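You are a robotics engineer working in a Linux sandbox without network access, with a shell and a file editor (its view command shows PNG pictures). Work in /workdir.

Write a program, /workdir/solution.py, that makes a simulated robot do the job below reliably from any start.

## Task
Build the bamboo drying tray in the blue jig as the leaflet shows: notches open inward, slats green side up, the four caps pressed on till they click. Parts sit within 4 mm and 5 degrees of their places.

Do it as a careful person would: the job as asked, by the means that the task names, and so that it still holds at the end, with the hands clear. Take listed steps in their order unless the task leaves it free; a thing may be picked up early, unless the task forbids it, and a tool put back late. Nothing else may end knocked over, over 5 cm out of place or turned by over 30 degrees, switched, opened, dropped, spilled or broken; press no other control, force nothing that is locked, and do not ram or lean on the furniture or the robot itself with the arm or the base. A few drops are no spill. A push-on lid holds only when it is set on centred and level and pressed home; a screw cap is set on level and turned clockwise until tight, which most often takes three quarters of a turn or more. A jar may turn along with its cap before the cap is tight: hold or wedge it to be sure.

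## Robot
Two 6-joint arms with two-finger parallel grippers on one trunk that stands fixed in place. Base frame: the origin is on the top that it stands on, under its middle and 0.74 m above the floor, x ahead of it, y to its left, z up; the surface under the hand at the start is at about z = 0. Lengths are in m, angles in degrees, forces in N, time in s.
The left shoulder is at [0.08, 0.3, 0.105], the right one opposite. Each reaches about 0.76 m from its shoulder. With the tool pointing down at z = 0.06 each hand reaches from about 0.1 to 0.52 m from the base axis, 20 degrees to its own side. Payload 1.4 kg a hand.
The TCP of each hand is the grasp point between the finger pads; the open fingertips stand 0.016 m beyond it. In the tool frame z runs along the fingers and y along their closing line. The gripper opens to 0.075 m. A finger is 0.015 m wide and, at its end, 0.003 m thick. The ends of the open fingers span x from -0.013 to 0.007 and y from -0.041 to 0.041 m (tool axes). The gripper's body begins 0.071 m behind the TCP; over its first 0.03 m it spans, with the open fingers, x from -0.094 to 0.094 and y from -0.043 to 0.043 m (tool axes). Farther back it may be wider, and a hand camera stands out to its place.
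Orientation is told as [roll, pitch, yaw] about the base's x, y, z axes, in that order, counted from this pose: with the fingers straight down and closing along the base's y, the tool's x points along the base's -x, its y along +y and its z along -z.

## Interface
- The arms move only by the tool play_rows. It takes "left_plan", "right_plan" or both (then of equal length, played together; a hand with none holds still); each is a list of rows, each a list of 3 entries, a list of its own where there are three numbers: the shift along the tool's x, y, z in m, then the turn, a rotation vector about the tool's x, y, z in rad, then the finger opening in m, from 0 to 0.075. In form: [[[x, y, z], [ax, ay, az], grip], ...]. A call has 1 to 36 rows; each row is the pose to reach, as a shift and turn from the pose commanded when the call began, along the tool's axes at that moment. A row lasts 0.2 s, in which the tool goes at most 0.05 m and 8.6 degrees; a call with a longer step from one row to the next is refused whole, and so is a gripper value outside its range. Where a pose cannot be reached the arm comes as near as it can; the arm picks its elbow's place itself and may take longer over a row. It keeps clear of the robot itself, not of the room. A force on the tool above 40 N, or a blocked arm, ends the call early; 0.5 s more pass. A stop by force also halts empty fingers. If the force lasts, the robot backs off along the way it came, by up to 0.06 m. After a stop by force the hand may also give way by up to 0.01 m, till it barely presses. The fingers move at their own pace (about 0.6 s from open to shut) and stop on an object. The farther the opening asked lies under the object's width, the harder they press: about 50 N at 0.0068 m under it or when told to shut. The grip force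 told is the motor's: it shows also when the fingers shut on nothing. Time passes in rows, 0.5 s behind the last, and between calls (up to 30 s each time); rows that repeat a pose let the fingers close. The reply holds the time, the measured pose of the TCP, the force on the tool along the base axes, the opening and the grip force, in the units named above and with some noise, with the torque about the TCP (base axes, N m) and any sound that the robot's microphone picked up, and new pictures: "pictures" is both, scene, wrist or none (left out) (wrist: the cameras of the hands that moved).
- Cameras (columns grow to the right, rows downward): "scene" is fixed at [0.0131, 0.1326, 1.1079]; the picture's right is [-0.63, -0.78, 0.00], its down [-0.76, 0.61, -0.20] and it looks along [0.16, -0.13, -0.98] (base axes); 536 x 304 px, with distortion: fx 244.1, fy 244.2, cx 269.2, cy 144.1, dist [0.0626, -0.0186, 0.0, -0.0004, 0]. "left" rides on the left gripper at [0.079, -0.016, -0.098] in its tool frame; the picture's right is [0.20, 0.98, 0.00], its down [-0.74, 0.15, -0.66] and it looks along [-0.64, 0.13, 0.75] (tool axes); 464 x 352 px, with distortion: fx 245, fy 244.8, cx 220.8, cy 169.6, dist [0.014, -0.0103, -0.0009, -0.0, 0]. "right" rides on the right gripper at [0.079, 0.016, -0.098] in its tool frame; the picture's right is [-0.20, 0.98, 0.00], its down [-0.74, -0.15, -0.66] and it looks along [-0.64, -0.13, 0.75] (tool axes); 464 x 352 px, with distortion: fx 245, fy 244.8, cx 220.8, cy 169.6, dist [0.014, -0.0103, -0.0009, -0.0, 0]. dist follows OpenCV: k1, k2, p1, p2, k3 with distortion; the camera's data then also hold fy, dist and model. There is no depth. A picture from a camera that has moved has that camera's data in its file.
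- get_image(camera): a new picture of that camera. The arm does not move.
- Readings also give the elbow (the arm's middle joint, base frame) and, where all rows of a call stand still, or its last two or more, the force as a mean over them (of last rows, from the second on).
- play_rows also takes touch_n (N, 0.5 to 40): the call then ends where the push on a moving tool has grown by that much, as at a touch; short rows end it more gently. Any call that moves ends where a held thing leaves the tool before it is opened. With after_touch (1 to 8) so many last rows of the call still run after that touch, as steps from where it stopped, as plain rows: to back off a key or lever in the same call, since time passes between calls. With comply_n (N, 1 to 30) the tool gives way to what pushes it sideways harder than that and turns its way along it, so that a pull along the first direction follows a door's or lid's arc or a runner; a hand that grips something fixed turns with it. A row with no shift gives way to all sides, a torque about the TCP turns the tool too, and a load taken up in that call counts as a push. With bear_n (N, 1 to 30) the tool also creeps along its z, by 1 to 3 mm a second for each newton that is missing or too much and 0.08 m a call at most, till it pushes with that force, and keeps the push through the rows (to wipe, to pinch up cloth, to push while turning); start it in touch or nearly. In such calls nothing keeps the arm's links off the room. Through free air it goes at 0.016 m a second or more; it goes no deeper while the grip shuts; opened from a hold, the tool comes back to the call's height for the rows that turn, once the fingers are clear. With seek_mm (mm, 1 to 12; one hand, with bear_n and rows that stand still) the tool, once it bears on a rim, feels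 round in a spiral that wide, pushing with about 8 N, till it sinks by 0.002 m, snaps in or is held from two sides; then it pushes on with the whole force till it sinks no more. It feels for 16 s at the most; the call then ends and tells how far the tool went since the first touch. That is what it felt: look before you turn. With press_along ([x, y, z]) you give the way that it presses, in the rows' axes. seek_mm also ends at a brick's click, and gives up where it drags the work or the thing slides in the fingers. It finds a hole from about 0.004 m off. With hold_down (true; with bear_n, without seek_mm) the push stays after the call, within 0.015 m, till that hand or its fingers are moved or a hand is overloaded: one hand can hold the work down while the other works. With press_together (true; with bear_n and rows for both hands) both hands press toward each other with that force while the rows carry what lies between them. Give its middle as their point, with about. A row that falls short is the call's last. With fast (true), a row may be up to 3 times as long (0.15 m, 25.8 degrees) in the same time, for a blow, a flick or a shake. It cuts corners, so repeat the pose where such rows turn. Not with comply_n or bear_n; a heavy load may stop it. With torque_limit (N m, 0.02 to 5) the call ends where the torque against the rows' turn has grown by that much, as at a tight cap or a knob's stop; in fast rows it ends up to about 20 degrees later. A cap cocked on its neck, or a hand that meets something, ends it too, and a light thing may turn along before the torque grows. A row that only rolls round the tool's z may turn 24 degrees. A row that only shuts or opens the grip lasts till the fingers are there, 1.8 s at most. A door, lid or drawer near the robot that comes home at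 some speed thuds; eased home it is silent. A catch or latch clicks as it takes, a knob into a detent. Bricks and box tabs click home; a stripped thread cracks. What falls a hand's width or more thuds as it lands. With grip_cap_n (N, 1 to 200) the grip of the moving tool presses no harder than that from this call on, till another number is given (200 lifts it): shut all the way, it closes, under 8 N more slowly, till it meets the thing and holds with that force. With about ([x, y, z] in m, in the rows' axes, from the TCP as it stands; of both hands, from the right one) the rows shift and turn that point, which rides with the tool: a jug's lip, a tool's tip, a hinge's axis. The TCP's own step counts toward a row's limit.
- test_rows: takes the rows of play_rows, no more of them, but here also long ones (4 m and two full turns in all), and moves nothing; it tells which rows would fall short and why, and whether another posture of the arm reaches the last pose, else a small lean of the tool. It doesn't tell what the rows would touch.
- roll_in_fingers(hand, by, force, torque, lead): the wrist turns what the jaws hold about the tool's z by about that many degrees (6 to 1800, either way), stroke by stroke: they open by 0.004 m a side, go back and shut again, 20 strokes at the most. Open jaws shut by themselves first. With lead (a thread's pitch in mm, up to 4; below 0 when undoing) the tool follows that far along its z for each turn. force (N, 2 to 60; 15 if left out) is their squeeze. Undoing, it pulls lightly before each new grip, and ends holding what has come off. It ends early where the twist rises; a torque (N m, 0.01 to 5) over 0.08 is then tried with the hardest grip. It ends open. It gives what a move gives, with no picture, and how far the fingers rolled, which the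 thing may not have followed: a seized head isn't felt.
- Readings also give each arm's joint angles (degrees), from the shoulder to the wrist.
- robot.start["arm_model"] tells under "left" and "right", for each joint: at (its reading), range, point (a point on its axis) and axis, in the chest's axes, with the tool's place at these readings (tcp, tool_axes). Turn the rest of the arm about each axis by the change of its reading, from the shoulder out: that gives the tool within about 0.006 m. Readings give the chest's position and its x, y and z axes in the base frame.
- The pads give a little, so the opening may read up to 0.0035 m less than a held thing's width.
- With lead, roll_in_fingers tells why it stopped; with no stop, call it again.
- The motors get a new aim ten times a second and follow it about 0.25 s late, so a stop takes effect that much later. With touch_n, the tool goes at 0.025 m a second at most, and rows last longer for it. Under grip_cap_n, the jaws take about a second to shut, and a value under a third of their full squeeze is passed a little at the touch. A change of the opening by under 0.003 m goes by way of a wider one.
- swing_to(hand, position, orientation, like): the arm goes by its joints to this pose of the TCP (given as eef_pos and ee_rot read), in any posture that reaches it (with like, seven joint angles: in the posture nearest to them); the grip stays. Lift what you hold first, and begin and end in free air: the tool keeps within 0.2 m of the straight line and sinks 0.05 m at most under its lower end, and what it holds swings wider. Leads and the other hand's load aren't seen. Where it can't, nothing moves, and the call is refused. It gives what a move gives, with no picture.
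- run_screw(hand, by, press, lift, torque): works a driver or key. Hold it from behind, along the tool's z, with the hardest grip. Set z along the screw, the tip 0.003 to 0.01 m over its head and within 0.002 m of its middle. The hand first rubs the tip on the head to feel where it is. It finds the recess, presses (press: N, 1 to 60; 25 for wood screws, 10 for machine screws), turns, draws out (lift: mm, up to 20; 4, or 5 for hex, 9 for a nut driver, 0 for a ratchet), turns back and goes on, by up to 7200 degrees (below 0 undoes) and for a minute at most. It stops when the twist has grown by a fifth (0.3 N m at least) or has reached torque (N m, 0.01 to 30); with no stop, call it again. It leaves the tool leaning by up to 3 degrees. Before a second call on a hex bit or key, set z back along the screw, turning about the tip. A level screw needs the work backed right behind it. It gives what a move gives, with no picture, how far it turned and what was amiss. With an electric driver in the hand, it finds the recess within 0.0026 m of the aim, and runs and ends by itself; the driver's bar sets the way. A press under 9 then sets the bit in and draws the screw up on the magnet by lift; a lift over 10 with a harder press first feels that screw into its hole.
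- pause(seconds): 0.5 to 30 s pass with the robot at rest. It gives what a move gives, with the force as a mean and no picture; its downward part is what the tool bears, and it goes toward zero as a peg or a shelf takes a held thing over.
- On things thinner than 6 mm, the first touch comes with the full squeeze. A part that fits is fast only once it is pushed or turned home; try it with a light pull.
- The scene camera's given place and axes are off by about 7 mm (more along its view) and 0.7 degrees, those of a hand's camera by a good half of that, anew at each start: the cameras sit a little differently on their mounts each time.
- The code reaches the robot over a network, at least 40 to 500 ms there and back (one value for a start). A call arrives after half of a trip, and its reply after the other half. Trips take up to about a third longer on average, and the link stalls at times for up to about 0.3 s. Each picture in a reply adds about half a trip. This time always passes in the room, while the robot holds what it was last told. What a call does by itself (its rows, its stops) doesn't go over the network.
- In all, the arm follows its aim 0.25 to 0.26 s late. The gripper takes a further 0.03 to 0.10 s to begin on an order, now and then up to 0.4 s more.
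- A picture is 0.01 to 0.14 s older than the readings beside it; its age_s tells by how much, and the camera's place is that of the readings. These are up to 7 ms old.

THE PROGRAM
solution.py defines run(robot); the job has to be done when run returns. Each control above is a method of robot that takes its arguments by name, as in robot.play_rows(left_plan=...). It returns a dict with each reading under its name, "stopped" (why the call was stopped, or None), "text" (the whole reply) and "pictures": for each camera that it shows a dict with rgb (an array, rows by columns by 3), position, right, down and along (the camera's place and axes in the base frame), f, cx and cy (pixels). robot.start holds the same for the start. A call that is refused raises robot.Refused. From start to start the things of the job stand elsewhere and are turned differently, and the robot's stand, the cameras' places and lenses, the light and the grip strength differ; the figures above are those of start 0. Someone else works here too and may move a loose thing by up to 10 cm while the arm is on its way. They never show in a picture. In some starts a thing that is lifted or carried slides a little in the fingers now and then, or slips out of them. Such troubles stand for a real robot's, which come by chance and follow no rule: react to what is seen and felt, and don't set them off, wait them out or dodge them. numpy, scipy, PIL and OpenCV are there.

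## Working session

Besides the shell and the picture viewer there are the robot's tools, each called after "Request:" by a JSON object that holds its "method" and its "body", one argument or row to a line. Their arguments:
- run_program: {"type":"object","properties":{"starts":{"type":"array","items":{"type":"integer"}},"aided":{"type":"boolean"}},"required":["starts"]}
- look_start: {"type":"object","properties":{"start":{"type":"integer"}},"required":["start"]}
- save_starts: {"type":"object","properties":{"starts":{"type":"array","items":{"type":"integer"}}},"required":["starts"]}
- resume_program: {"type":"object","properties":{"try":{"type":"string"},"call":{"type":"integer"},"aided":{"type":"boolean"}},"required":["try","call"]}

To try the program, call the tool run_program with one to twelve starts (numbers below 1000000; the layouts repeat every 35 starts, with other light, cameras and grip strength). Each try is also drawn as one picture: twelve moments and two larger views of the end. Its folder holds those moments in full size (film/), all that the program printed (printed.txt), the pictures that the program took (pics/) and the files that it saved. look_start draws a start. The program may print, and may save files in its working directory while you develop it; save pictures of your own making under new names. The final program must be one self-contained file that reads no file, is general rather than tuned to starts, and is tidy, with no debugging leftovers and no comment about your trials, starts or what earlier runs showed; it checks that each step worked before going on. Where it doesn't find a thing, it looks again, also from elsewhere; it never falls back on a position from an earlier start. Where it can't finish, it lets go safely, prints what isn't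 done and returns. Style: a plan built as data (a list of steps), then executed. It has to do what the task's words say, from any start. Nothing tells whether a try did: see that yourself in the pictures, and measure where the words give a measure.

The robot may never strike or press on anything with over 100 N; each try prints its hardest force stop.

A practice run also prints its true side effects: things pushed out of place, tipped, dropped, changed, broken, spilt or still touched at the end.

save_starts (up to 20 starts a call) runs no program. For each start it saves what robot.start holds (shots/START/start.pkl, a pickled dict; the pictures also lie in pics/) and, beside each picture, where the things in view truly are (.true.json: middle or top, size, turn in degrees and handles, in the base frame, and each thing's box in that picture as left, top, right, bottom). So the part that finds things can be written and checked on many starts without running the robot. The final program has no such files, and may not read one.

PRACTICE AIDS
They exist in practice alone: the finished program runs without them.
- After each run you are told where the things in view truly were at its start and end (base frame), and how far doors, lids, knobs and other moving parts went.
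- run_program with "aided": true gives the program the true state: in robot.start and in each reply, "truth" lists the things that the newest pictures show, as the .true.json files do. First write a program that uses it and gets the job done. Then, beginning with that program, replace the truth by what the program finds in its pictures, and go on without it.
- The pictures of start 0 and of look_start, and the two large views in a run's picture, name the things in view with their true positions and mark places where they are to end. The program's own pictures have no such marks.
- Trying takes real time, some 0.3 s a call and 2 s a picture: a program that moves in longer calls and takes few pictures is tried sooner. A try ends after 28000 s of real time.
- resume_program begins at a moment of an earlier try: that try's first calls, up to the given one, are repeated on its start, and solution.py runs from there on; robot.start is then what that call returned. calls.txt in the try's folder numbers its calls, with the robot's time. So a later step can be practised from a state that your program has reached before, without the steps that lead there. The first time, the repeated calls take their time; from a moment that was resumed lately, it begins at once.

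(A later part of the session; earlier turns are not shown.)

Request:
{"method": "run_program", "body": {
  "starts": [35,38,40,43,45,48,54,55,60,62],
  "aided": true
}}

```text
start 35: the program ran to its end; ended at 2818 s after 473 calls; force stops 0; side effects: none; picture: runs/017_start35/film.png
truly, at the start (base frame, m): pinned foot batten middle [0.38, -0.184, 0.028], turned 1.0 degrees; notched rail middle [0.281, -0.314, 0.009], turned 1.0 degrees; brown cover strip middle [0.182, -0.397, 0.005], turned -1.0 degrees; pinned foot batten middle [0.447, -0.053, 0.028], turned -178.0 degrees; notched rail middle [0.284, -0.356, 0.009], turned 0.0 degrees; brown cover strip middle [0.351, -0.47, 0.005], turned -10.0 degrees; green bamboo slat middle [0.153, 0.144, 0.005], turned 1.0 degrees; green bamboo slat middle [0.207, 0.181, 0.005], turned -6.0 degrees; green bamboo slat middle [0.003, 0.171, 0.005], turned 9.0 degrees; green bamboo slat middle [0.262, 0.181, 0.005], turned -1.0 degrees; green bamboo slat middle [0.313, 0.174, 0.005], turned 4.0 degrees; green bamboo slat middle [0.351, 0.15, 0.005], turned 3.0 degrees; green bamboo slat middle [0.39, 0.19, 0.005], turned -3.0 degrees; green bamboo slat middle [0.426, 0.16, 0.005], turned -1.0 degrees; green bamboo slat middle [0.572, 0.191, 0.005], turned 46.0 degrees; bamboo pin cap middle [0.434, -0.2, 0.01], turned 79.0 degrees
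truly, at the end (base frame, m): pinned foot batten middle [0.23, 0.026, 0.04], turned -90.0 degrees; notched rail middle [0.16, -0.106, 0.035], turned -89.0 degrees; brown cover strip middle [0.182, -0.397, 0.005], turned -1.0 degrees; pinned foot batten middle [0.233, -0.237, 0.04], turned 90.0 degrees; notched rail middle [0.304, -0.106, 0.035], turned 91.0 degrees; brown cover strip middle [0.351, -0.47, 0.005], turned -10.0 degrees; green bamboo slat middle [0.153, 0.144, 0.005], turned 1.0 degrees; green bamboo slat middle [0.207, 0.181, 0.005], turned -6.0 degrees; green bamboo slat middle [0.003, 0.171, 0.005], turned 9.0 degrees; green bamboo slat middle [0.262, 0.181, 0.005], turned -1.0 degrees; green bamboo slat middle [0.313, 0.174, 0.005], turned 4.0 degrees; green bamboo slat middle [0.351, 0.15, 0.005], turned 3.0 degrees; green bamboo slat middle [0.39, 0.19, 0.005], turned -3.0 degrees; green bamboo slat middle [0.426, 0.16, 0.005], turned -1.0 degrees; green bamboo slat middle [0.572, 0.191, 0.005], turned 46.0 degrees; bamboo pin cap middle [0.434, -0.2, 0.01], turned 79.0 degrees
While trying to fit the rail at x = -0.072, y = +0.000 of the jig: the right arm was stopped: stopped in row 35 (right hand): the held thing left the tool; the commanded pose is now the measured one
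While trying to fit the rail at x = -0.072, y = +0.000 of the jig: the rail has slipped out of the fingers
While trying to fit the rail at x = -0.072, y = +0.000 of the jig: the rail lies otherwise than it did
While trying to fit the rail at x = -0.072, y = +0.000 of the jig: the rail lies otherwise than it did
While trying to fit the rail at x = -0.072, y = +0.000 of the jig: the rail lies otherwise than it did
While trying to fit the rail at x = -0.072, y = +0.000 of the jig: the rail lies otherwise than it did
While trying to fit the rail at x = -0.072, y = +0.000 of the jig: the rail does not sit in the fingers as it was taken
While trying to fit the rail at x = -0.072, y = +0.000 of the jig: the rail does not sit in the fingers as it was taken
While trying to fit the rail at x = -0.072, y = +0.000 of the jig: the rail lies otherwise than it did
rkdir/dev/harness.py", line 19, in h
    if time.time()-s.t0>s.limit: raise Exception('real time limit')
                                 ^^^^^^^^^^^^^^^^^^^^^^^^^^^^^^^^^^
Exception: real time limit

END calls 473 sim 2818.1 real 4601 cpu 732

start 38: the program ran to its end; ended at 2721 s after 632 calls; force stops 0; side effects: none; picture: runs/017_start38/film.png
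truly, at the start (base frame, m): pinned foot batten middle [0.505, -0.303, 0.028], turned -1.0 degrees; notched rail middle [0.397, -0.505, 0.009], turned 1.0 degrees; brown cover strip middle [0.418, -0.591, 0.005], turned 0.0 degrees; pinned foot batten middle [0.596, -0.24, 0.028], turned -5.0 degrees; notched rail middle [0.247, -0.546, 0.009], turned -1.0 degrees; brown cover strip middle [0.397, -0.681, 0.005], turned -19.0 degrees; green bamboo slat middle [0.234, -0.065, 0.005], turned -3.0 degrees; green bamboo slat middle [0.276, -0.041, 0.005], turned -4.0 degrees; green bamboo slat middle [0.061, -0.12, 0.005], turned 170.0 degrees; green bamboo slat middle [0.337, -0.054, 0.005], turned 19.0 degrees; green bamboo slat middle [0.414, -0.031, 0.005], turned -3.0 degrees; green bamboo slat middle [0.451, -0.035, 0.005], turned 1.0 degrees; green bamboo slat middle [0.491, -0.046, 0.005], turned -7.0 degrees; green bamboo slat middle [0.565, -0.036, 0.005], turned 7.0 degrees; green bamboo slat middle [0.718, -0.01, 0.005], turned -129.0 degrees; bamboo pin cap middle [0.596, -0.368, 0.01], turned -42.0 degrees
truly, at the end (base frame, m): pinned foot batten middle [0.333, -0.173, 0.04], turned -90.0 degrees; notched rail middle [0.405, -0.306, 0.035], turned 90.0 degrees; brown cover strip middle [0.405, -0.306, 0.051], turned -90.0 degrees; pinned foot batten middle [0.333, -0.437, 0.04], turned -90.0 degrees; notched rail middle [0.261, -0.305, 0.035], turned -90.0 degrees; brown cover strip middle [0.261, -0.304, 0.051], turned -90.0 degrees; green bamboo slat middle [0.334, -0.278, 0.041], turned -90.0 degrees; green bamboo slat middle [0.334, -0.305, 0.041], turned -90.0 degrees; green bamboo slat middle [0.334, -0.224, 0.041], turned 90.0 degrees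; green bamboo slat middle [0.334, -0.332, 0.041], turned -90.0 degrees; green bamboo slat middle [0.334, -0.387, 0.041], turned -90.0 degrees; green bamboo slat middle [0.334, -0.413, 0.041], turned -90.0 degrees; green bamboo slat middle [0.334, -0.36, 0.041], turned -90.0 degrees; green bamboo slat middle [0.334, -0.251, 0.041], turned 90.0 degrees; green bamboo slat middle [0.334, -0.197, 0.041], turned -90.0 degrees; bamboo pin cap middle [0.261, -0.436, 0.065], turned -82.0 degrees
While trying to fit the batten at x = +0.000, y = -0.132 of the jig: the batten does not sit in the fingers as it was taken
While trying to fit the batten at x = +0.000, y = -0.132 of the jig: the batten lies otherwise than it did
While trying to fit the slat at x = +0.000, y = +0.081 of the jig: the slat does not sit in the fingers as it was taken
While trying to fit the slat at x = +0.000, y = +0.108 of the jig: the slat is not where it was
While trying to fit the cap at x = +0.072, y = -0.132 of the jig: the cap did not click
While trying to fit the cap at x = +0.072, y = -0.132 of the jig: the cap did not click
Not done: no click was heard at the step to fit the cap at x = +0.072, y = -0.132 of the jig
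While trying to fit the cap at x = -0.072, y = -0.132 of the jig: the cap is not where it was
While trying to fit the cap at x = -0.072, y = +0.132 of the jig: the cap has to be looked for where it was laid down
While trying to fit the cap at x = -0.072, y = +0.132 of the jig: the cap has to be looked for where it was laid down
While trying to fit the cap at x = -0.072, y = +0.132 of the jig: the cap has to be looked for where it was laid down
While trying to fit the cap at x = -0.072, y = +0.132 of the jig: the cap has to be looked for where it was laid down
While trying to fit the cap at x = -0.072, y = +0.132 of the jig: the cap did not click
While trying to fit the cap at x = -0.072, y = +0.132 of the jig: the cap did not click
Not done: no click was heard at the step to fit the cap at x = -0.072, y = +0.132 of the jig
END calls 632 sim 2720.4 real 4057 cpu 180

start 40: the program ran to its end; ended at 944 s after 211 calls; force stops 0; side effects: none; picture: runs/017_start40/film.png
truly, at the start (base frame, m): pinned foot batten middle [0.416, 0.006, 0.028], turned 178.0 degrees; notched rail middle [0.326, -0.251, 0.009], turned 0.0 degrees; brown cover strip middle [0.329, -0.358, 0.005], turned -1.0 degrees; pinned foot batten middle [0.51, -0.039, 0.028], turned 153.0 degrees; notched rail middle [0.337, -0.296, 0.009], turned -2.0 degrees; brown cover strip middle [0.448, -0.414, 0.005], turned 177.0 degrees; green bamboo slat middle [0.092, 0.076, 0.005], turned -16.0 degrees; green bamboo slat middle [0.208, 0.238, 0.005], turned -25.0 degrees; green bamboo slat middle [0.272, 0.213, 0.005], turned 1.0 degrees; green bamboo slat middle [0.318, 0.216, 0.005], turned 0.0 degrees; green bamboo slat middle [0.364, 0.215, 0.005], turned 4.0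 degrees; green bamboo slat middle [0.401, 0.213, 0.005], turned -1.0 degrees; green bamboo slat middle [0.609, 0.297, 0.005], turned 163.0 degrees; green bamboo slat middle [0.471, 0.253, 0.005], turned -13.0 degrees; green bamboo slat middle [0.532, 0.254, 0.005], turned -3.0 degrees; bamboo pin cap middle [0.475, 0.104, 0.01], turned 8.0 degrees
truly, at the end (base frame, m): pinned foot batten middle [0.416, 0.006, 0.028], turned 178.0 degrees; notched rail middle [0.326, -0.251, 0.009], turned 0.0 degrees; brown cover strip middle [0.329, -0.358, 0.005], turned -1.0 degrees; pinned foot batten middle [0.51, -0.039, 0.028], turned 153.0 degrees; notched rail middle [0.337, -0.296, 0.009], turned -2.0 degrees; brown cover strip middle [0.448, -0.414, 0.005], turned 177.0 degrees; green bamboo slat middle [0.092, 0.076, 0.005], turned -16.0 degrees; green bamboo slat middle [0.208, 0.238, 0.005], turned -25.0 degrees; green bamboo slat middle [0.272, 0.213, 0.005], turned 1.0 degrees; green bamboo slat middle [0.318, 0.216, 0.005], turned 0.0 degrees; green bamboo slat middle [0.364, 0.215, 0.005], turned 4.0 degrees; green bamboo slat middle [0.401, 0.213, 0.005], turned -1.0 degrees; green bamboo slat middle [0.609, 0.297, 0.005], turned 163.0 degrees; green bamboo slat middle [0.471, 0.253, 0.005], turned -13.0 degrees; green bamboo slat middle [0.532, 0.254, 0.005], turned -3.0 degrees; bamboo pin cap middle [0.475, 0.104, 0.01], turned 8.0 degrees
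he jig is not to be seen
While trying to find the parts: the jig is not to be seen
While trying to find the parts: the jig is not to be seen
While trying to find the parts: the jig is not to be seen
While trying to find the parts: the jig is not to be seen
While trying to find the parts: the jig is not to be seen
While trying to find the parts: the jig is not to be seen
While trying to find the parts: the jig is not to be seen
While trying to find the parts: the jig is not to be seen
While trying to find the parts: the jig is not to be seen
While trying to find the parts: the jig is not to be seen
While trying to find the parts: the jig is not to be seen
While trying to find the parts: the jig is not to be seen
While trying to find the parts: the jig is not to be seen
While trying to find the parts: the jig is not to be seen
While trying to find the parts: the jig is not to be seen
While trying to find the parts: the jig is not to be seen
While trying to find the parts: the jig is not to be seen
While trying to find the parts: the jig is not to be seen
While trying to find the parts: the jig is not to be seen
While trying to find the parts: the jig is not to be seen
Not done: find the parts
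Not done: fit the batten at x = +0.000, y = +0.132 of the jig
Not done: fit the batten at x = +0.000, y = -0.132 of the jig
Not done: check the battens
Not done: fit the rail at x = +0.072, y = +0.000 of the jig
Not done: fit the rail at x = -0.072, y = +0.000 of the jig
Not done: check the rails
Not done: fit the slat at x = +0.000, y = -0.108 of the jig
Not done: fit the slat at x = +0.000, y = -0.081 of the jig
Not done: fit the slat at x = +0.000, y = -0.054 of the jig
Not done: fit the slat at x = +0.000, y = -0.027 of the jig
Not done: fit the slat at x = +0.000, y = +0.000 of the jig
Not done: fit the slat at x = +0.000, y = +0.027 of the jig
Not done: fit the slat at x = +0.000, y = +0.054 of the jig
Not done: fit the slat at x = +0.000, y = +0.081 of the jig
Not done: fit the slat at x = +0.000, y = +0.108 of the jig
Not done: check the slats
Not done: fit the strip at x = +0.072, y = +0.000 of the jig
Not done: fit the strip at x = -0.072, y = +0.000 of the jig
Not done: check the strips
Not done: fit the cap at x = +0.072, y = -0.132 of the jig
Not done: fit the cap at x = -0.072, y = -0.132 of the jig
Not done: fit the cap at x = +0.072, y = +0.132 of the jig
Not done: fit the cap at x = -0.072, y = +0.132 of the jig
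END calls 211 sim 943.9 real 1007 cpu 91

start 43: the program ran to its end; ended at 2215 s after 548 calls; force stops 0; side effects: none; picture: runs/017_start43/film.png
truly, at the start (base frame, m): pinned foot batten middle [0.481, -0.163, 0.028], turned -6.0 degrees; notched rail middle [0.35, -0.4, 0.009], turned -6.0 degrees; brown cover strip middle [0.376, -0.505, 0.005], turned 0.0 degrees; pinned foot batten middle [0.596, -0.204, 0.028], turned -170.0 degrees; notched rail middle [0.378, -0.459, 0.009], turned -2.0 degrees; brown cover strip middle [0.3, -0.551, 0.005], turned -4.0 degrees; green bamboo slat middle [0.12, -0.119, 0.005], turned -101.0 degrees; green bamboo slat middle [0.131, 0.051, 0.005], turned -148.0 degrees; green bamboo slat middle [0.279, 0.077, 0.005], turned 16.0 degrees; green bamboo slat middle [0.354, 0.087, 0.005], turned 7.0 degrees; green bamboo slat middle [0.409, 0.048, 0.005], turned -3.0 degrees; green bamboo slat middle [0.449, 0.042, 0.005], turned -5.0 degrees; green bamboo slat middle [0.517, 0.049, 0.005], turned 1.0 degrees; green bamboo slat middle [0.579, -0.01, 0.005], turned 166.0 degrees; green bamboo slat middle [0.712, 0.135, 0.005], turned -77.0 degrees; bamboo pin cap middle [0.537, -0.397, 0.01], turned 148.0 degrees
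truly, at the end (base frame, m): pinned foot batten middle [0.333, -0.073, 0.04], turned -90.0 degrees; notched rail middle [0.261, -0.205, 0.035], turned -90.0 degrees; brown cover strip middle [0.261, -0.205, 0.051], turned 90.0 degrees; pinned foot batten middle [0.333, -0.337, 0.04], turned 90.0 degrees; notched rail middle [0.405, -0.206, 0.035], turned 90.0 degrees; brown cover strip middle [0.405, -0.205, 0.051], turned 90.0 degrees; green bamboo slat middle [0.334, -0.26, 0.041], turned 90.0 degrees; green bamboo slat middle [0.334, -0.178, 0.041], turned 90.0 degrees; green bamboo slat middle [0.334, -0.206, 0.041], turned -90.0 degrees; green bamboo slat middle [0.334, -0.287, 0.041], turned -90.0 degrees; green bamboo slat middle [0.334, -0.314, 0.041], turned -90.0 degrees; green bamboo slat middle [0.334, -0.233, 0.041], turned -90.0 degrees; green bamboo slat middle [0.334, -0.151, 0.041], turned -90.0 degrees; green bamboo slat middle [0.334, -0.124, 0.041], turned 90.0 degrees; green bamboo slat middle [0.334, -0.098, 0.041], turned -90.0 degrees; bamboo pin cap middle [0.405, -0.337, 0.065], turned -152.0 degrees
While trying to fit the rail at x = -0.072, y = +0.000 of the jig: the right arm was stopped: stopped in row 8 (right hand): the held thing left the tool; the commanded pose is now the measured one
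While trying to fit the rail at x = -0.072, y = +0.000 of the jig: the rail has slipped out of the fingers
While trying to fit the rail at x = -0.072, y = +0.000 of the jig: the right arm was stopped: stopped in row 29 (right hand): the held thing left the tool; the commanded pose is now the measured one
While trying to fit the rail at x = -0.072, y = +0.000 of the jig: the rail has slipped out of the fingers
While trying to fit the rail at x = -0.072, y = +0.000 of the jig: the right arm was stopped: stopped in row 8 (right hand): the held thing left the tool; the commanded pose is now the measured one
While trying to fit the rail at x = -0.072, y = +0.000 of the jig: the rail has slipped out of the fingers
While trying to fit the rail at x = -0.072, y = +0.000 of the jig: the rail lies otherwise than it did
While trying to fit the rail at x = -0.072, y = +0.000 of the jig: the rail lies otherwise than it did
While trying to fit the cap at x = -0.072, y = -0.132 of the jig: the cap did not click
While trying to fit the cap at x = -0.072, y = -0.132 of the jig: the cap did not click
Not done: no click was heard at the step to fit the cap at x = -0.072, y = -0.132 of the jig
While trying to fit the cap at x = -0.072, y = +0.132 of the jig: the cap did not click
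While trying to fit the cap at x = -0.072, y = +0.132 of the jig: the cap did not click
Not done: no click was heard at the step to fit the cap at x = -0.072, y = +0.132 of the jig
END calls 548 sim 2215.3 real 3492 cpu 184

start 45: the program ran to its end; ended at 2714 s after 675 calls; force stops 0; side effects: none; picture: runs/017_start45/film.png
truly, at the start (base frame, m): pinned foot batten middle [0.485, -0.193, 0.028], turned -4.0 degrees; notched rail middle [0.342, -0.413, 0.009], turned 1.0 degrees; brown cover strip middle [0.331, -0.541, 0.005], turned 1.0 degrees; pinned foot batten middle [0.546, -0.254, 0.028], turned -4.0 degrees; notched rail middle [0.376, -0.453, 0.009], turned 0.0 degrees; brown cover strip middle [0.313, -0.588, 0.005], turned -178.0 degrees; green bamboo slat middle [0.079, -0.116, 0.005], turned 76.0 degrees; green bamboo slat middle [0.248, 0.068, 0.005], turned -24.0 degrees; green bamboo slat middle [0.13, 0.018, 0.005], turned 10.0 degrees; green bamboo slat middle [0.476, 0.016, 0.005], turned -1.0 degrees; green bamboo slat middle [0.327, 0.104, 0.005], turned 0.0 degrees; green bamboo slat middle [0.356, -0.042, 0.005], turned 89.0 degrees; green bamboo slat middle [0.606, -0.157, 0.005], turned 13.0 degrees; green bamboo slat middle [0.605, 0.127, 0.005], turned -180.0 degrees; green bamboo slat middle [0.55, 0.078, 0.005], turned 4.0 degrees; bamboo pin cap middle [0.652, -0.482, 0.01], turned 87.0 degrees
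truly, at the end (base frame, m): pinned foot batten middle [0.333, -0.337, 0.04], turned -90.0 degrees; notched rail middle [0.261, -0.204, 0.035], turned -90.0 degrees; brown cover strip middle [0.405, -0.205, 0.051], turned 90.0 degrees; pinned foot batten middle [0.332, -0.073, 0.04], turned -90.0 degrees; notched rail middle [0.405, -0.204, 0.035], turned 90.0 degrees; brown cover strip middle [0.261, -0.206, 0.051], turned -90.0 degrees; green bamboo slat middle [0.334, -0.231, 0.041], turned -90.0 degrees; green bamboo slat middle [0.334, -0.285, 0.041], turned -90.0 degrees; green bamboo slat middle [0.334, -0.204, 0.041], turned -90.0 degrees; green bamboo slat middle [0.334, -0.259, 0.041], turned -90.0 degrees; green bamboo slat middle [0.334, -0.312, 0.041], turned -90.0 degrees; green bamboo slat middle [0.334, -0.096, 0.041], turned 90.0 degrees; green bamboo slat middle [0.334, -0.15, 0.041], turned -90.0 degrees; green bamboo slat middle [0.334, -0.123, 0.041], turned -90.0 degrees; green bamboo slat middle [0.334, -0.177, 0.041], turned 90.0 degrees; bamboo pin cap middle [0.405, -0.073, 0.065], turned 23.0 degrees
While trying to fit the slat at x = +0.000, y = +0.027 of the jig: the slat lies otherwise than it did
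While trying to fit the slat at x = +0.000, y = +0.027 of the jig: the slat lies otherwise than it did
While trying to fit the slat at x = +0.000, y = +0.054 of the jig: the slat does not sit in the fingers as it was taken
While trying to fit the slat at x = +0.000, y = +0.081 of the jig: the slat did not come between the fingers
While trying to fit the slat at x = +0.000, y = +0.081 of the jig: the slat did not come between the fingers
While trying to fit the slat at x = +0.000, y = +0.081 of the jig: something is in the way of the slat
While trying to fit the cap at x = +0.072, y = -0.132 of the jig: the cap does not sit in the fingers as it was taken
While trying to fit the cap at x = -0.072, y = -0.132 of the jig: the cap did not click
While trying to fit the cap at x = -0.072, y = -0.132 of the jig: the cap did not click
Not done: no click was heard at the step to fit the cap at x = -0.072, y = -0.132 of the jig
While trying to fit the cap at x = +0.072, y = +0.132 of the jig: the cap does not sit in the fingers as it was taken
While trying to fit the cap at x = +0.072, y = +0.132 of the jig: the cap does not sit in the fingers as it was taken
While trying to fit the cap at x = +0.072, y = +0.132 of the jig: the cap did not click
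While trying to fit the cap at x = +0.072, y = +0.132 of the jig: the cap did not click
Not done: no click was heard at the step to fit the cap at x = +0.072, y = +0.132 of the jig
END calls 675 sim 2714.1 real 3995 cpu 193

start 48: the program ran to its end; ended at 2647 s after 620 calls; force stops 0; side effects: none; picture: runs/017_start48/film.png
truly, at the start (base frame, m): pinned foot batten middle [0.484, 0.022, 0.028], turned -1.0 degrees; notched rail middle [0.409, -0.21, 0.009], turned -2.0 degrees; brown cover strip middle [0.358, -0.32, 0.005], turned 0.0 degrees; pinned foot batten middle [0.556, 0.048, 0.028], turned 2.0 degrees; notched rail middle [0.404, -0.255, 0.009], turned -1.0 degrees; brown cover strip middle [0.376, -0.357, 0.005], turned 0.0 degrees; green bamboo slat middle [0.189, 0.302, 0.005], turned 128.0 degrees; green bamboo slat middle [0.279, 0.246, 0.005], turned -1.0 degrees; green bamboo slat middle [0.315, 0.292, 0.005], turned 3.0 degrees; green bamboo slat middle [0.352, 0.307, 0.005], turned 0.0 degrees; green bamboo slat middle [0.415, 0.262, 0.005], turned -3.0 degrees; green bamboo slat middle [0.451, 0.263, 0.005], turned -1.0 degrees; green bamboo slat middle [0.498, 0.224, 0.005], turned 178.0 degrees; green bamboo slat middle [0.608, 0.204, 0.005], turned -1.0 degrees; green bamboo slat middle [0.674, 0.314, 0.005], turned -91.0 degrees; bamboo pin cap middle [0.54, -0.13, 0.01], turned -157.0 degrees
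truly, at the end (base frame, m): pinned foot batten middle [0.333, 0.127, 0.04], turned 90.0 degrees; notched rail middle [0.405, -0.004, 0.035], turned 90.0 degrees; brown cover strip middle [0.261, -0.005, 0.051], turned 90.0 degrees; pinned foot batten middle [0.333, -0.137, 0.04], turned 90.0 degrees; notched rail middle [0.261, -0.006, 0.035], turned -90.0 degrees; brown cover strip middle [0.405, -0.004, 0.051], turned 90.0 degrees; green bamboo slat middle [0.334, 0.075, 0.041], turned -89.0 degrees; green bamboo slat middle [0.334, 0.022, 0.041], turned 91.0 degrees; green bamboo slat middle [0.333, -0.005, 0.041], turned -89.0 degrees; green bamboo slat middle [0.334, -0.032, 0.041], turned -89.0 degrees; green bamboo slat middle [0.334, -0.113, 0.041], turned 91.0 degrees; green bamboo slat middle [0.333, -0.059, 0.041], turned -89.0 degrees; green bamboo slat middle [0.334, -0.086, 0.041], turned 91.0 degrees; green bamboo slat middle [0.334, 0.102, 0.041], turned 91.0 degrees; green bamboo slat middle [0.334, 0.049, 0.041], turned -89.0 degrees; bamboo pin cap middle [0.261, 0.126, 0.065], turned -43.0 degrees
While trying to fit the slat at x = +0.000, y = +0.108 of the jig: the slat is not seen in its place
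While trying to fit the cap at x = +0.072, y = -0.132 of the jig: the cap did not click
While trying to fit the cap at x = +0.072, y = -0.132 of the jig: the cap did not click
Not done: no click was heard at the step to fit the cap at x = +0.072, y = -0.132 of the jig
While trying to fit the cap at x = -0.072, y = -0.132 of the jig: the cap is not where it was
While trying to fit the cap at x = +0.072, y = +0.132 of the jig: the cap is not where it was
While trying to fit the cap at x = -0.072, y = +0.132 of the jig: the cap lies otherwise than it did
While trying to fit the cap at x = -0.072, y = +0.132 of the jig: the cap lies otherwise than it did
While trying to fit the cap at x = -0.072, y = +0.132 of the jig: the cap has to be looked for where it was laid down
While trying to fit the cap at x = -0.072, y = +0.132 of the jig: the cap is not where it was
While trying to fit the cap at x = -0.072, y = +0.132 of the jig: the cap has to be looked for where it was laid down
While trying to fit the cap at x = -0.072, y = +0.132 of the jig: the cap is not where it was
While trying to fit the cap at x = -0.072, y = +0.132 of the jig: the cap did not click
While trying to fit the cap at x = -0.072, y = +0.132 of the jig: the cap did not click
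Not done: no click was heard at the step to fit the cap at x = -0.072, y = +0.132 of the jig
END calls 620 sim 2646.6 real 3852 cpu 216

start 54: the program ran to its end; ended at 2649 s after 638 calls; force stops 0; side effects: none; picture: runs/017_start54/film.png
truly, at the start (base frame, m): pinned foot batten middle [0.484, -0.067, 0.028], turned 3.0 degrees; notched rail middle [0.175, -0.183, 0.009], turned 103.0 degrees; brown cover strip middle [0.384, -0.407, 0.005], turned 2.0 degrees; pinned foot batten middle [0.549, -0.221, 0.028], turned -8.0 degrees; notched rail middle [0.431, -0.358, 0.009], turned 2.0 degrees; brown cover strip middle [0.372, -0.462, 0.005], turned -1.0 degrees; green bamboo slat middle [0.088, 0.065, 0.005], turned 167.0 degrees; green bamboo slat middle [0.253, 0.155, 0.005], turned 168.0 degrees; green bamboo slat middle [0.331, 0.18, 0.005], turned 1.0 degrees; green bamboo slat middle [0.372, 0.155, 0.005], turned 5.0 degrees; green bamboo slat middle [0.416, 0.155, 0.005], turned -2.0 degrees; green bamboo slat middle [0.451, 0.163, 0.005], turned -1.0 degrees; green bamboo slat middle [0.515, 0.146, 0.005], turned 2.0 degrees; green bamboo slat middle [0.584, 0.064, 0.005], turned 178.0 degrees; green bamboo slat middle [0.674, 0.204, 0.005], turned -179.0 degrees; bamboo pin cap middle [0.47, -0.288, 0.01], turned -158.0 degrees
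truly, at the end (base frame, m): pinned foot batten middle [0.333, 0.028, 0.04], turned -90.0 degrees; notched rail middle [0.261, -0.105, 0.035], turned -90.0 degrees; brown cover strip middle [0.405, -0.105, 0.051], turned 90.0 degrees; pinned foot batten middle [0.333, -0.236, 0.04], turned -90.0 degrees; notched rail middle [0.405, -0.104, 0.035], turned 90.0 degrees; brown cover strip middle [0.261, -0.105, 0.051], turned 90.0 degrees; green bamboo slat middle [0.334, 0.004, 0.041], turned -90.0 degrees; green bamboo slat middle [0.334, -0.131, 0.041], turned -90.0 degrees; green bamboo slat middle [0.334, -0.158, 0.041], turned -90.0 degrees; green bamboo slat middle [0.334, -0.212, 0.041], turned -90.0 degrees; green bamboo slat middle [0.334, -0.185, 0.041], turned -90.0 degrees; green bamboo slat middle [0.334, -0.104, 0.041], turned 91.0 degrees; green bamboo slat middle [0.334, -0.077, 0.041], turned 90.0 degrees; green bamboo slat middle [0.334, -0.051, 0.041], turned -90.0 degrees; green bamboo slat middle [0.334, -0.023, 0.041], turned -90.0 degrees; bamboo pin cap middle [0.261, -0.237, 0.065], turned -177.0 degrees
While trying to fit the slat at x = +0.000, y = -0.081 of the jig: the slat is not where it was
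While trying to fit the slat at x = +0.000, y = +0.054 of the jig: the slat does not sit in the fingers as it was taken
While trying to fit the slat at x = +0.000, y = +0.081 of the jig: the slat did not come between the fingers
While trying to fit the slat at x = +0.000, y = +0.108 of the jig: the left arm was stopped: out of reach
While trying to fit the slat at x = +0.000, y = +0.108 of the jig: the slat does not sit in the fingers as it was taken
While trying to fit the cap at x = +0.072, y = -0.132 of the jig: the cap did not click
While trying to fit the cap at x = +0.072, y = -0.132 of the jig: the cap did not click
Not done: no click was heard at the step to fit the cap at x = +0.072, y = -0.132 of the jig
While trying to fit the cap at x = -0.072, y = +0.132 of the jig: the cap did not click
While trying to fit the cap at x = -0.072, y = +0.132 of the jig: the cap did not click
Not done: no click was heard at the step to fit the cap at x = -0.072, y = +0.132 of the jig
END calls 638 sim 2649.2 real 3740 cpu 211

start 55: the program ran to its end; ended at 2335 s after 576 calls; force stops 0; side effects: none; picture: runs/017_start55/film.png
truly, at the start (base frame, m): pinned foot batten middle [0.485, -0.173, 0.028], turned 2.0 degrees; notched rail middle [0.376, -0.401, 0.009], turned 0.0 degrees; brown cover strip middle [0.578, -0.552, 0.005], turned -79.0 degrees; pinned foot batten middle [0.547, -0.124, 0.028], turned -1.0 degrees; notched rail middle [0.348, -0.446, 0.009], turned -2.0 degrees; brown cover strip middle [0.296, -0.511, 0.005], turned 7.0 degrees; green bamboo slat middle [0.141, 0.091, 0.005], turned -131.0 degrees; green bamboo slat middle [0.151, -0.078, 0.005], turned 139.0 degrees; green bamboo slat middle [0.263, 0.067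, 0.005], turned 26.0 degrees; green bamboo slat middle [0.368, 0.069, 0.005], turned -11.0 degrees; green bamboo slat middle [0.329, -0.038, 0.005], turned 87.0 degrees; green bamboo slat middle [0.432, 0.066, 0.005], turned -5.0 degrees; green bamboo slat middle [0.596, -0.01, 0.005], turned -8.0 degrees; green bamboo slat middle [0.529, 0.068, 0.005], turned -2.0 degrees; green bamboo slat middle [0.65, 0.092, 0.005], turned -91.0 degrees; bamboo pin cap middle [0.479, -0.008, 0.01], turned 43.0 degrees
truly, at the end (base frame, m): pinned foot batten middle [0.333, -0.073, 0.04], turned -90.0 degrees; notched rail middle [0.405, -0.204, 0.035], turned 90.0 degrees; brown cover strip middle [0.261, -0.204, 0.051], turned 90.0 degrees; pinned foot batten middle [0.332, -0.336, 0.04], turned -90.0 degrees; notched rail middle [0.261, -0.205, 0.035], turned -90.0 degrees; brown cover strip middle [0.405, -0.204, 0.051], turned 90.0 degrees; green bamboo slat middle [0.334, -0.232, 0.041], turned 90.0 degrees; green bamboo slat middle [0.334, -0.205, 0.041], turned 90.0 degrees; green bamboo slat middle [0.334, -0.313, 0.041], turned -90.0 degrees; green bamboo slat middle [0.334, -0.286, 0.041], turned -89.0 degrees; green bamboo slat middle [0.334, -0.124, 0.041], turned 90.0 degrees; green bamboo slat middle [0.334, -0.259, 0.041], turned -90.0 degrees; green bamboo slat middle [0.334, -0.097, 0.041], turned -90.0 degrees; green bamboo slat middle [0.333, -0.177, 0.041], turned -90.0 degrees; green bamboo slat middle [0.334, -0.15, 0.041], turned -90.0 degrees; bamboo pin cap middle [0.26, -0.336, 0.065], turned 23.0 degrees
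While trying to fit the cap at x = +0.072, y = -0.132 of the jig: the cap does not sit in the fingers as it was taken
While trying to fit the cap at x = +0.072, y = +0.132 of the jig: the cap does not sit in the fingers as it was taken
While trying to fit the cap at x = +0.072, y = +0.132 of the jig: the cap does not sit in the fingers as it was taken
While trying to fit the cap at x = +0.072, y = +0.132 of the jig: the cap does not sit in the fingers as it was taken
While trying to fit the cap at x = +0.072, y = +0.132 of the jig: the cap does not sit in the fingers as it was taken
While trying to fit the cap at x = +0.072, y = +0.132 of the jig: the cap does not sit in the fingers as it was taken
While trying to fit the cap at x = +0.072, y = +0.132 of the jig: the cap does not sit in the fingers as it was taken
While trying to fit the cap at x = +0.072, y = +0.132 of the jig: the cap did not click
While trying to fit the cap at x = +0.072, y = +0.132 of the jig: the cap did not click
Not done: no click was heard at the step to fit the cap at x = +0.072, y = +0.132 of the jig
While trying to fit the cap at x = -0.072, y = +0.132 of the jig: the cap did not click
While trying to fit the cap at x = -0.072, y = +0.132 of the jig: the cap did not click
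Not done: no click was heard at the step to fit the cap at x = -0.072, y = +0.132 of the jig
END calls 576 sim 2335.2 real 3427 cpu 113

start 60: the program ran to its end; ended at 1958 s after 486 calls; force stops 0; side effects: none; picture: runs/017_start60/film.png
truly, at the start (base frame, m): pinned foot batten middle [0.481, -0.075, 0.028], turned 0.0 degrees; notched rail middle [0.295, -0.301, 0.009], turned -4.0 degrees; brown cover strip middle [0.35, -0.423, 0.005], turned 0.0 degrees; pinned foot batten middle [0.58, -0.042, 0.028], turned -15.0 degrees; notched rail middle [0.355, -0.358, 0.009], turned 0.0 degrees; brown cover strip middle [0.461, -0.481, 0.005], turned 173.0 degrees; green bamboo slat middle [0.174, 0.038, 0.005], turned -24.0 degrees; green bamboo slat middle [0.277, 0.185, 0.005], turned 2.0 degrees; green bamboo slat middle [0.062, 0.132, 0.005], turned 167.0 degrees; green bamboo slat middle [0.34, 0.205, 0.005], turned 19.0 degrees; green bamboo slat middle [0.398, 0.197, 0.005], turned -3.0 degrees; green bamboo slat middle [0.481, 0.168, 0.005], turned -7.0 degrees; green bamboo slat middle [0.608, 0.215, 0.005], turned -160.0 degrees; green bamboo slat middle [0.538, 0.223, 0.005], turned 4.0 degrees; green bamboo slat middle [0.444, -0.006, 0.005], turned -3.0 degrees; bamboo pin cap middle [0.474, -0.23, 0.01], turned 111.0 degrees
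truly, at the end (base frame, m): pinned foot batten middle [0.333, 0.028, 0.04], turned -90.0 degrees; notched rail middle [0.261, -0.105, 0.035], turned -90.0 degrees; brown cover strip middle [0.405, -0.105, 0.051], turned 90.0 degrees; pinned foot batten middle [0.333, -0.236, 0.04], turned -90.0 degrees; notched rail middle [0.405, -0.104, 0.035], turned 90.0 degrees; brown cover strip middle [0.261, -0.104, 0.051], turned -90.0 degrees; green bamboo slat middle [0.334, -0.077, 0.041], turned 90.0 degrees; green bamboo slat middle [0.334, -0.132, 0.041], turned 90.0 degrees; green bamboo slat middle [0.334, 0.004, 0.041], turned -90.0 degrees; green bamboo slat middle [0.334, -0.104, 0.041], turned 90.0 degrees; green bamboo slat middle [0.334, -0.212, 0.041], turned -90.0 degrees; green bamboo slat middle [0.334, -0.185, 0.041], turned -90.0 degrees; green bamboo slat middle [0.334, -0.05, 0.041], turned -90.0 degrees; green bamboo slat middle [0.334, -0.158, 0.041], turned -90.0 degrees; green bamboo slat middle [0.334, -0.023, 0.041], turned 90.0 degrees; bamboo pin cap middle [0.405, -0.236, 0.065], turned 92.0 degrees
While trying to fit the slat at x = +0.000, y = +0.108 of the jig: the left arm was stopped: out of reach
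While trying to fit the cap at x = +0.072, y = -0.132 of the jig: the cap did not click
While trying to fit the cap at x = +0.072, y = -0.132 of the jig: the cap did not click
Not done: no click was heard at the step to fit the cap at x = +0.072, y = -0.132 of the jig
While trying to fit the cap at x = -0.072, y = +0.132 of the jig: the cap did not click
While trying to fit the cap at x = -0.072, y = +0.132 of the jig: the cap did not click
Not done: no click was heard at the step to fit the cap at x = -0.072, y = +0.132 of the jig
END calls 486 sim 1958.1 real 3150 cpu 95

start 62: the program ran to its end; ended at 1985 s after 440 calls; force stops 0; side effects: none; picture: runs/017_start62/film.png
truly, at the start (base frame, m): pinned foot batten middle [0.484, 0.011, 0.028], turned 3.0 degrees; notched rail middle [0.38, -0.2, 0.009], turned -1.0 degrees; brown cover strip middle [0.289, -0.32, 0.005], turned -12.0 degrees; pinned foot batten middle [0.572, -0.014, 0.028], turned 19.0 degrees; notched rail middle [0.439, -0.245, 0.009], turned -1.0 degrees; brown cover strip middle [0.442, -0.393, 0.005], turned 0.0 degrees; green bamboo slat middle [0.138, 0.139, 0.005], turned -28.0 degrees; green bamboo slat middle [0.227, 0.238, 0.005], turned -18.0 degrees; green bamboo slat middle [0.317, 0.287, 0.005], turned -11.0 degrees; green bamboo slat middle [0.37, 0.288, 0.005], turned 179.0 degrees; green bamboo slat middle [0.405, 0.266, 0.005], turned 3.0 degrees; green bamboo slat middle [0.454, 0.253, 0.005], turned 6.0 degrees; green bamboo slat middle [0.521, 0.283, 0.005], turned -10.0 degrees; green bamboo slat middle [0.716, 0.296, 0.005], turned -162.0 degrees; green bamboo slat middle [0.594, 0.293, 0.005], turned -17.0 degrees; bamboo pin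 cap middle [0.573, -0.29, 0.01], turned 12.0 degrees
truly, at the end (base frame, m): pinned foot batten middle [0.331, 0.127, 0.04], turned 90.0 degrees; notched rail middle [0.404, -0.005, 0.035], turned 90.0 degrees; brown cover strip middle [0.26, -0.006, 0.051], turned 90.0 degrees; pinned foot batten middle [0.333, -0.137, 0.04], turned 90.0 degrees; notched rail middle [0.259, -0.006, 0.035], turned -90.0 degrees; brown cover strip middle [0.403, -0.005, 0.051], turned 90.0 degrees; green bamboo slat middle [0.332, 0.048, 0.041], turned 91.0 degrees; green bamboo slat middle [0.333, 0.021, 0.041], turned 91.0 degrees; green bamboo slat middle [0.332, -0.005, 0.041], turned -89.0 degrees; green bamboo slat middle [0.333, -0.032, 0.041], turned 91.0 degrees; green bamboo slat middle [0.333, -0.059, 0.041], turned 91.0 degrees; green bamboo slat middle [0.331, -0.113, 0.041], turned 91.0 degrees; green bamboo slat middle [0.333, -0.086, 0.041], turned -89.0 degrees; green bamboo slat middle [0.332, 0.102, 0.041], turned -89.0 degrees; green bamboo slat middle [0.332, 0.075, 0.041], turned -89.0 degrees; bamboo pin cap middle [0.403, 0.127, 0.065], turned 52.0 degrees
While trying to fit the rail at x = -0.072, y = +0.000 of the jig: the rail lies otherwise than it did
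While trying to fit the slat at x = +0.000, y = +0.108 of the jig: the slat did not come between the fingers
While trying to fit the slat at x = +0.000, y = +0.108 of the jig: the slat did not come between the fingers
While trying to fit the slat at x = +0.000, y = +0.108 of the jig: the slat did not come between the fingers
While trying to fit the strip at x = -0.072, y = +0.000 of the jig: the strip does not sit in the fingers as it was taken
While trying to fit the strip at x = -0.072, y = +0.000 of the jig: the strip lies otherwise than it did
While trying to fit the strip at x = -0.072, y = +0.000 of the jig: the strip lies otherwise than it did
END calls 440 sim 1984.7 real 2661 cpu 111
```

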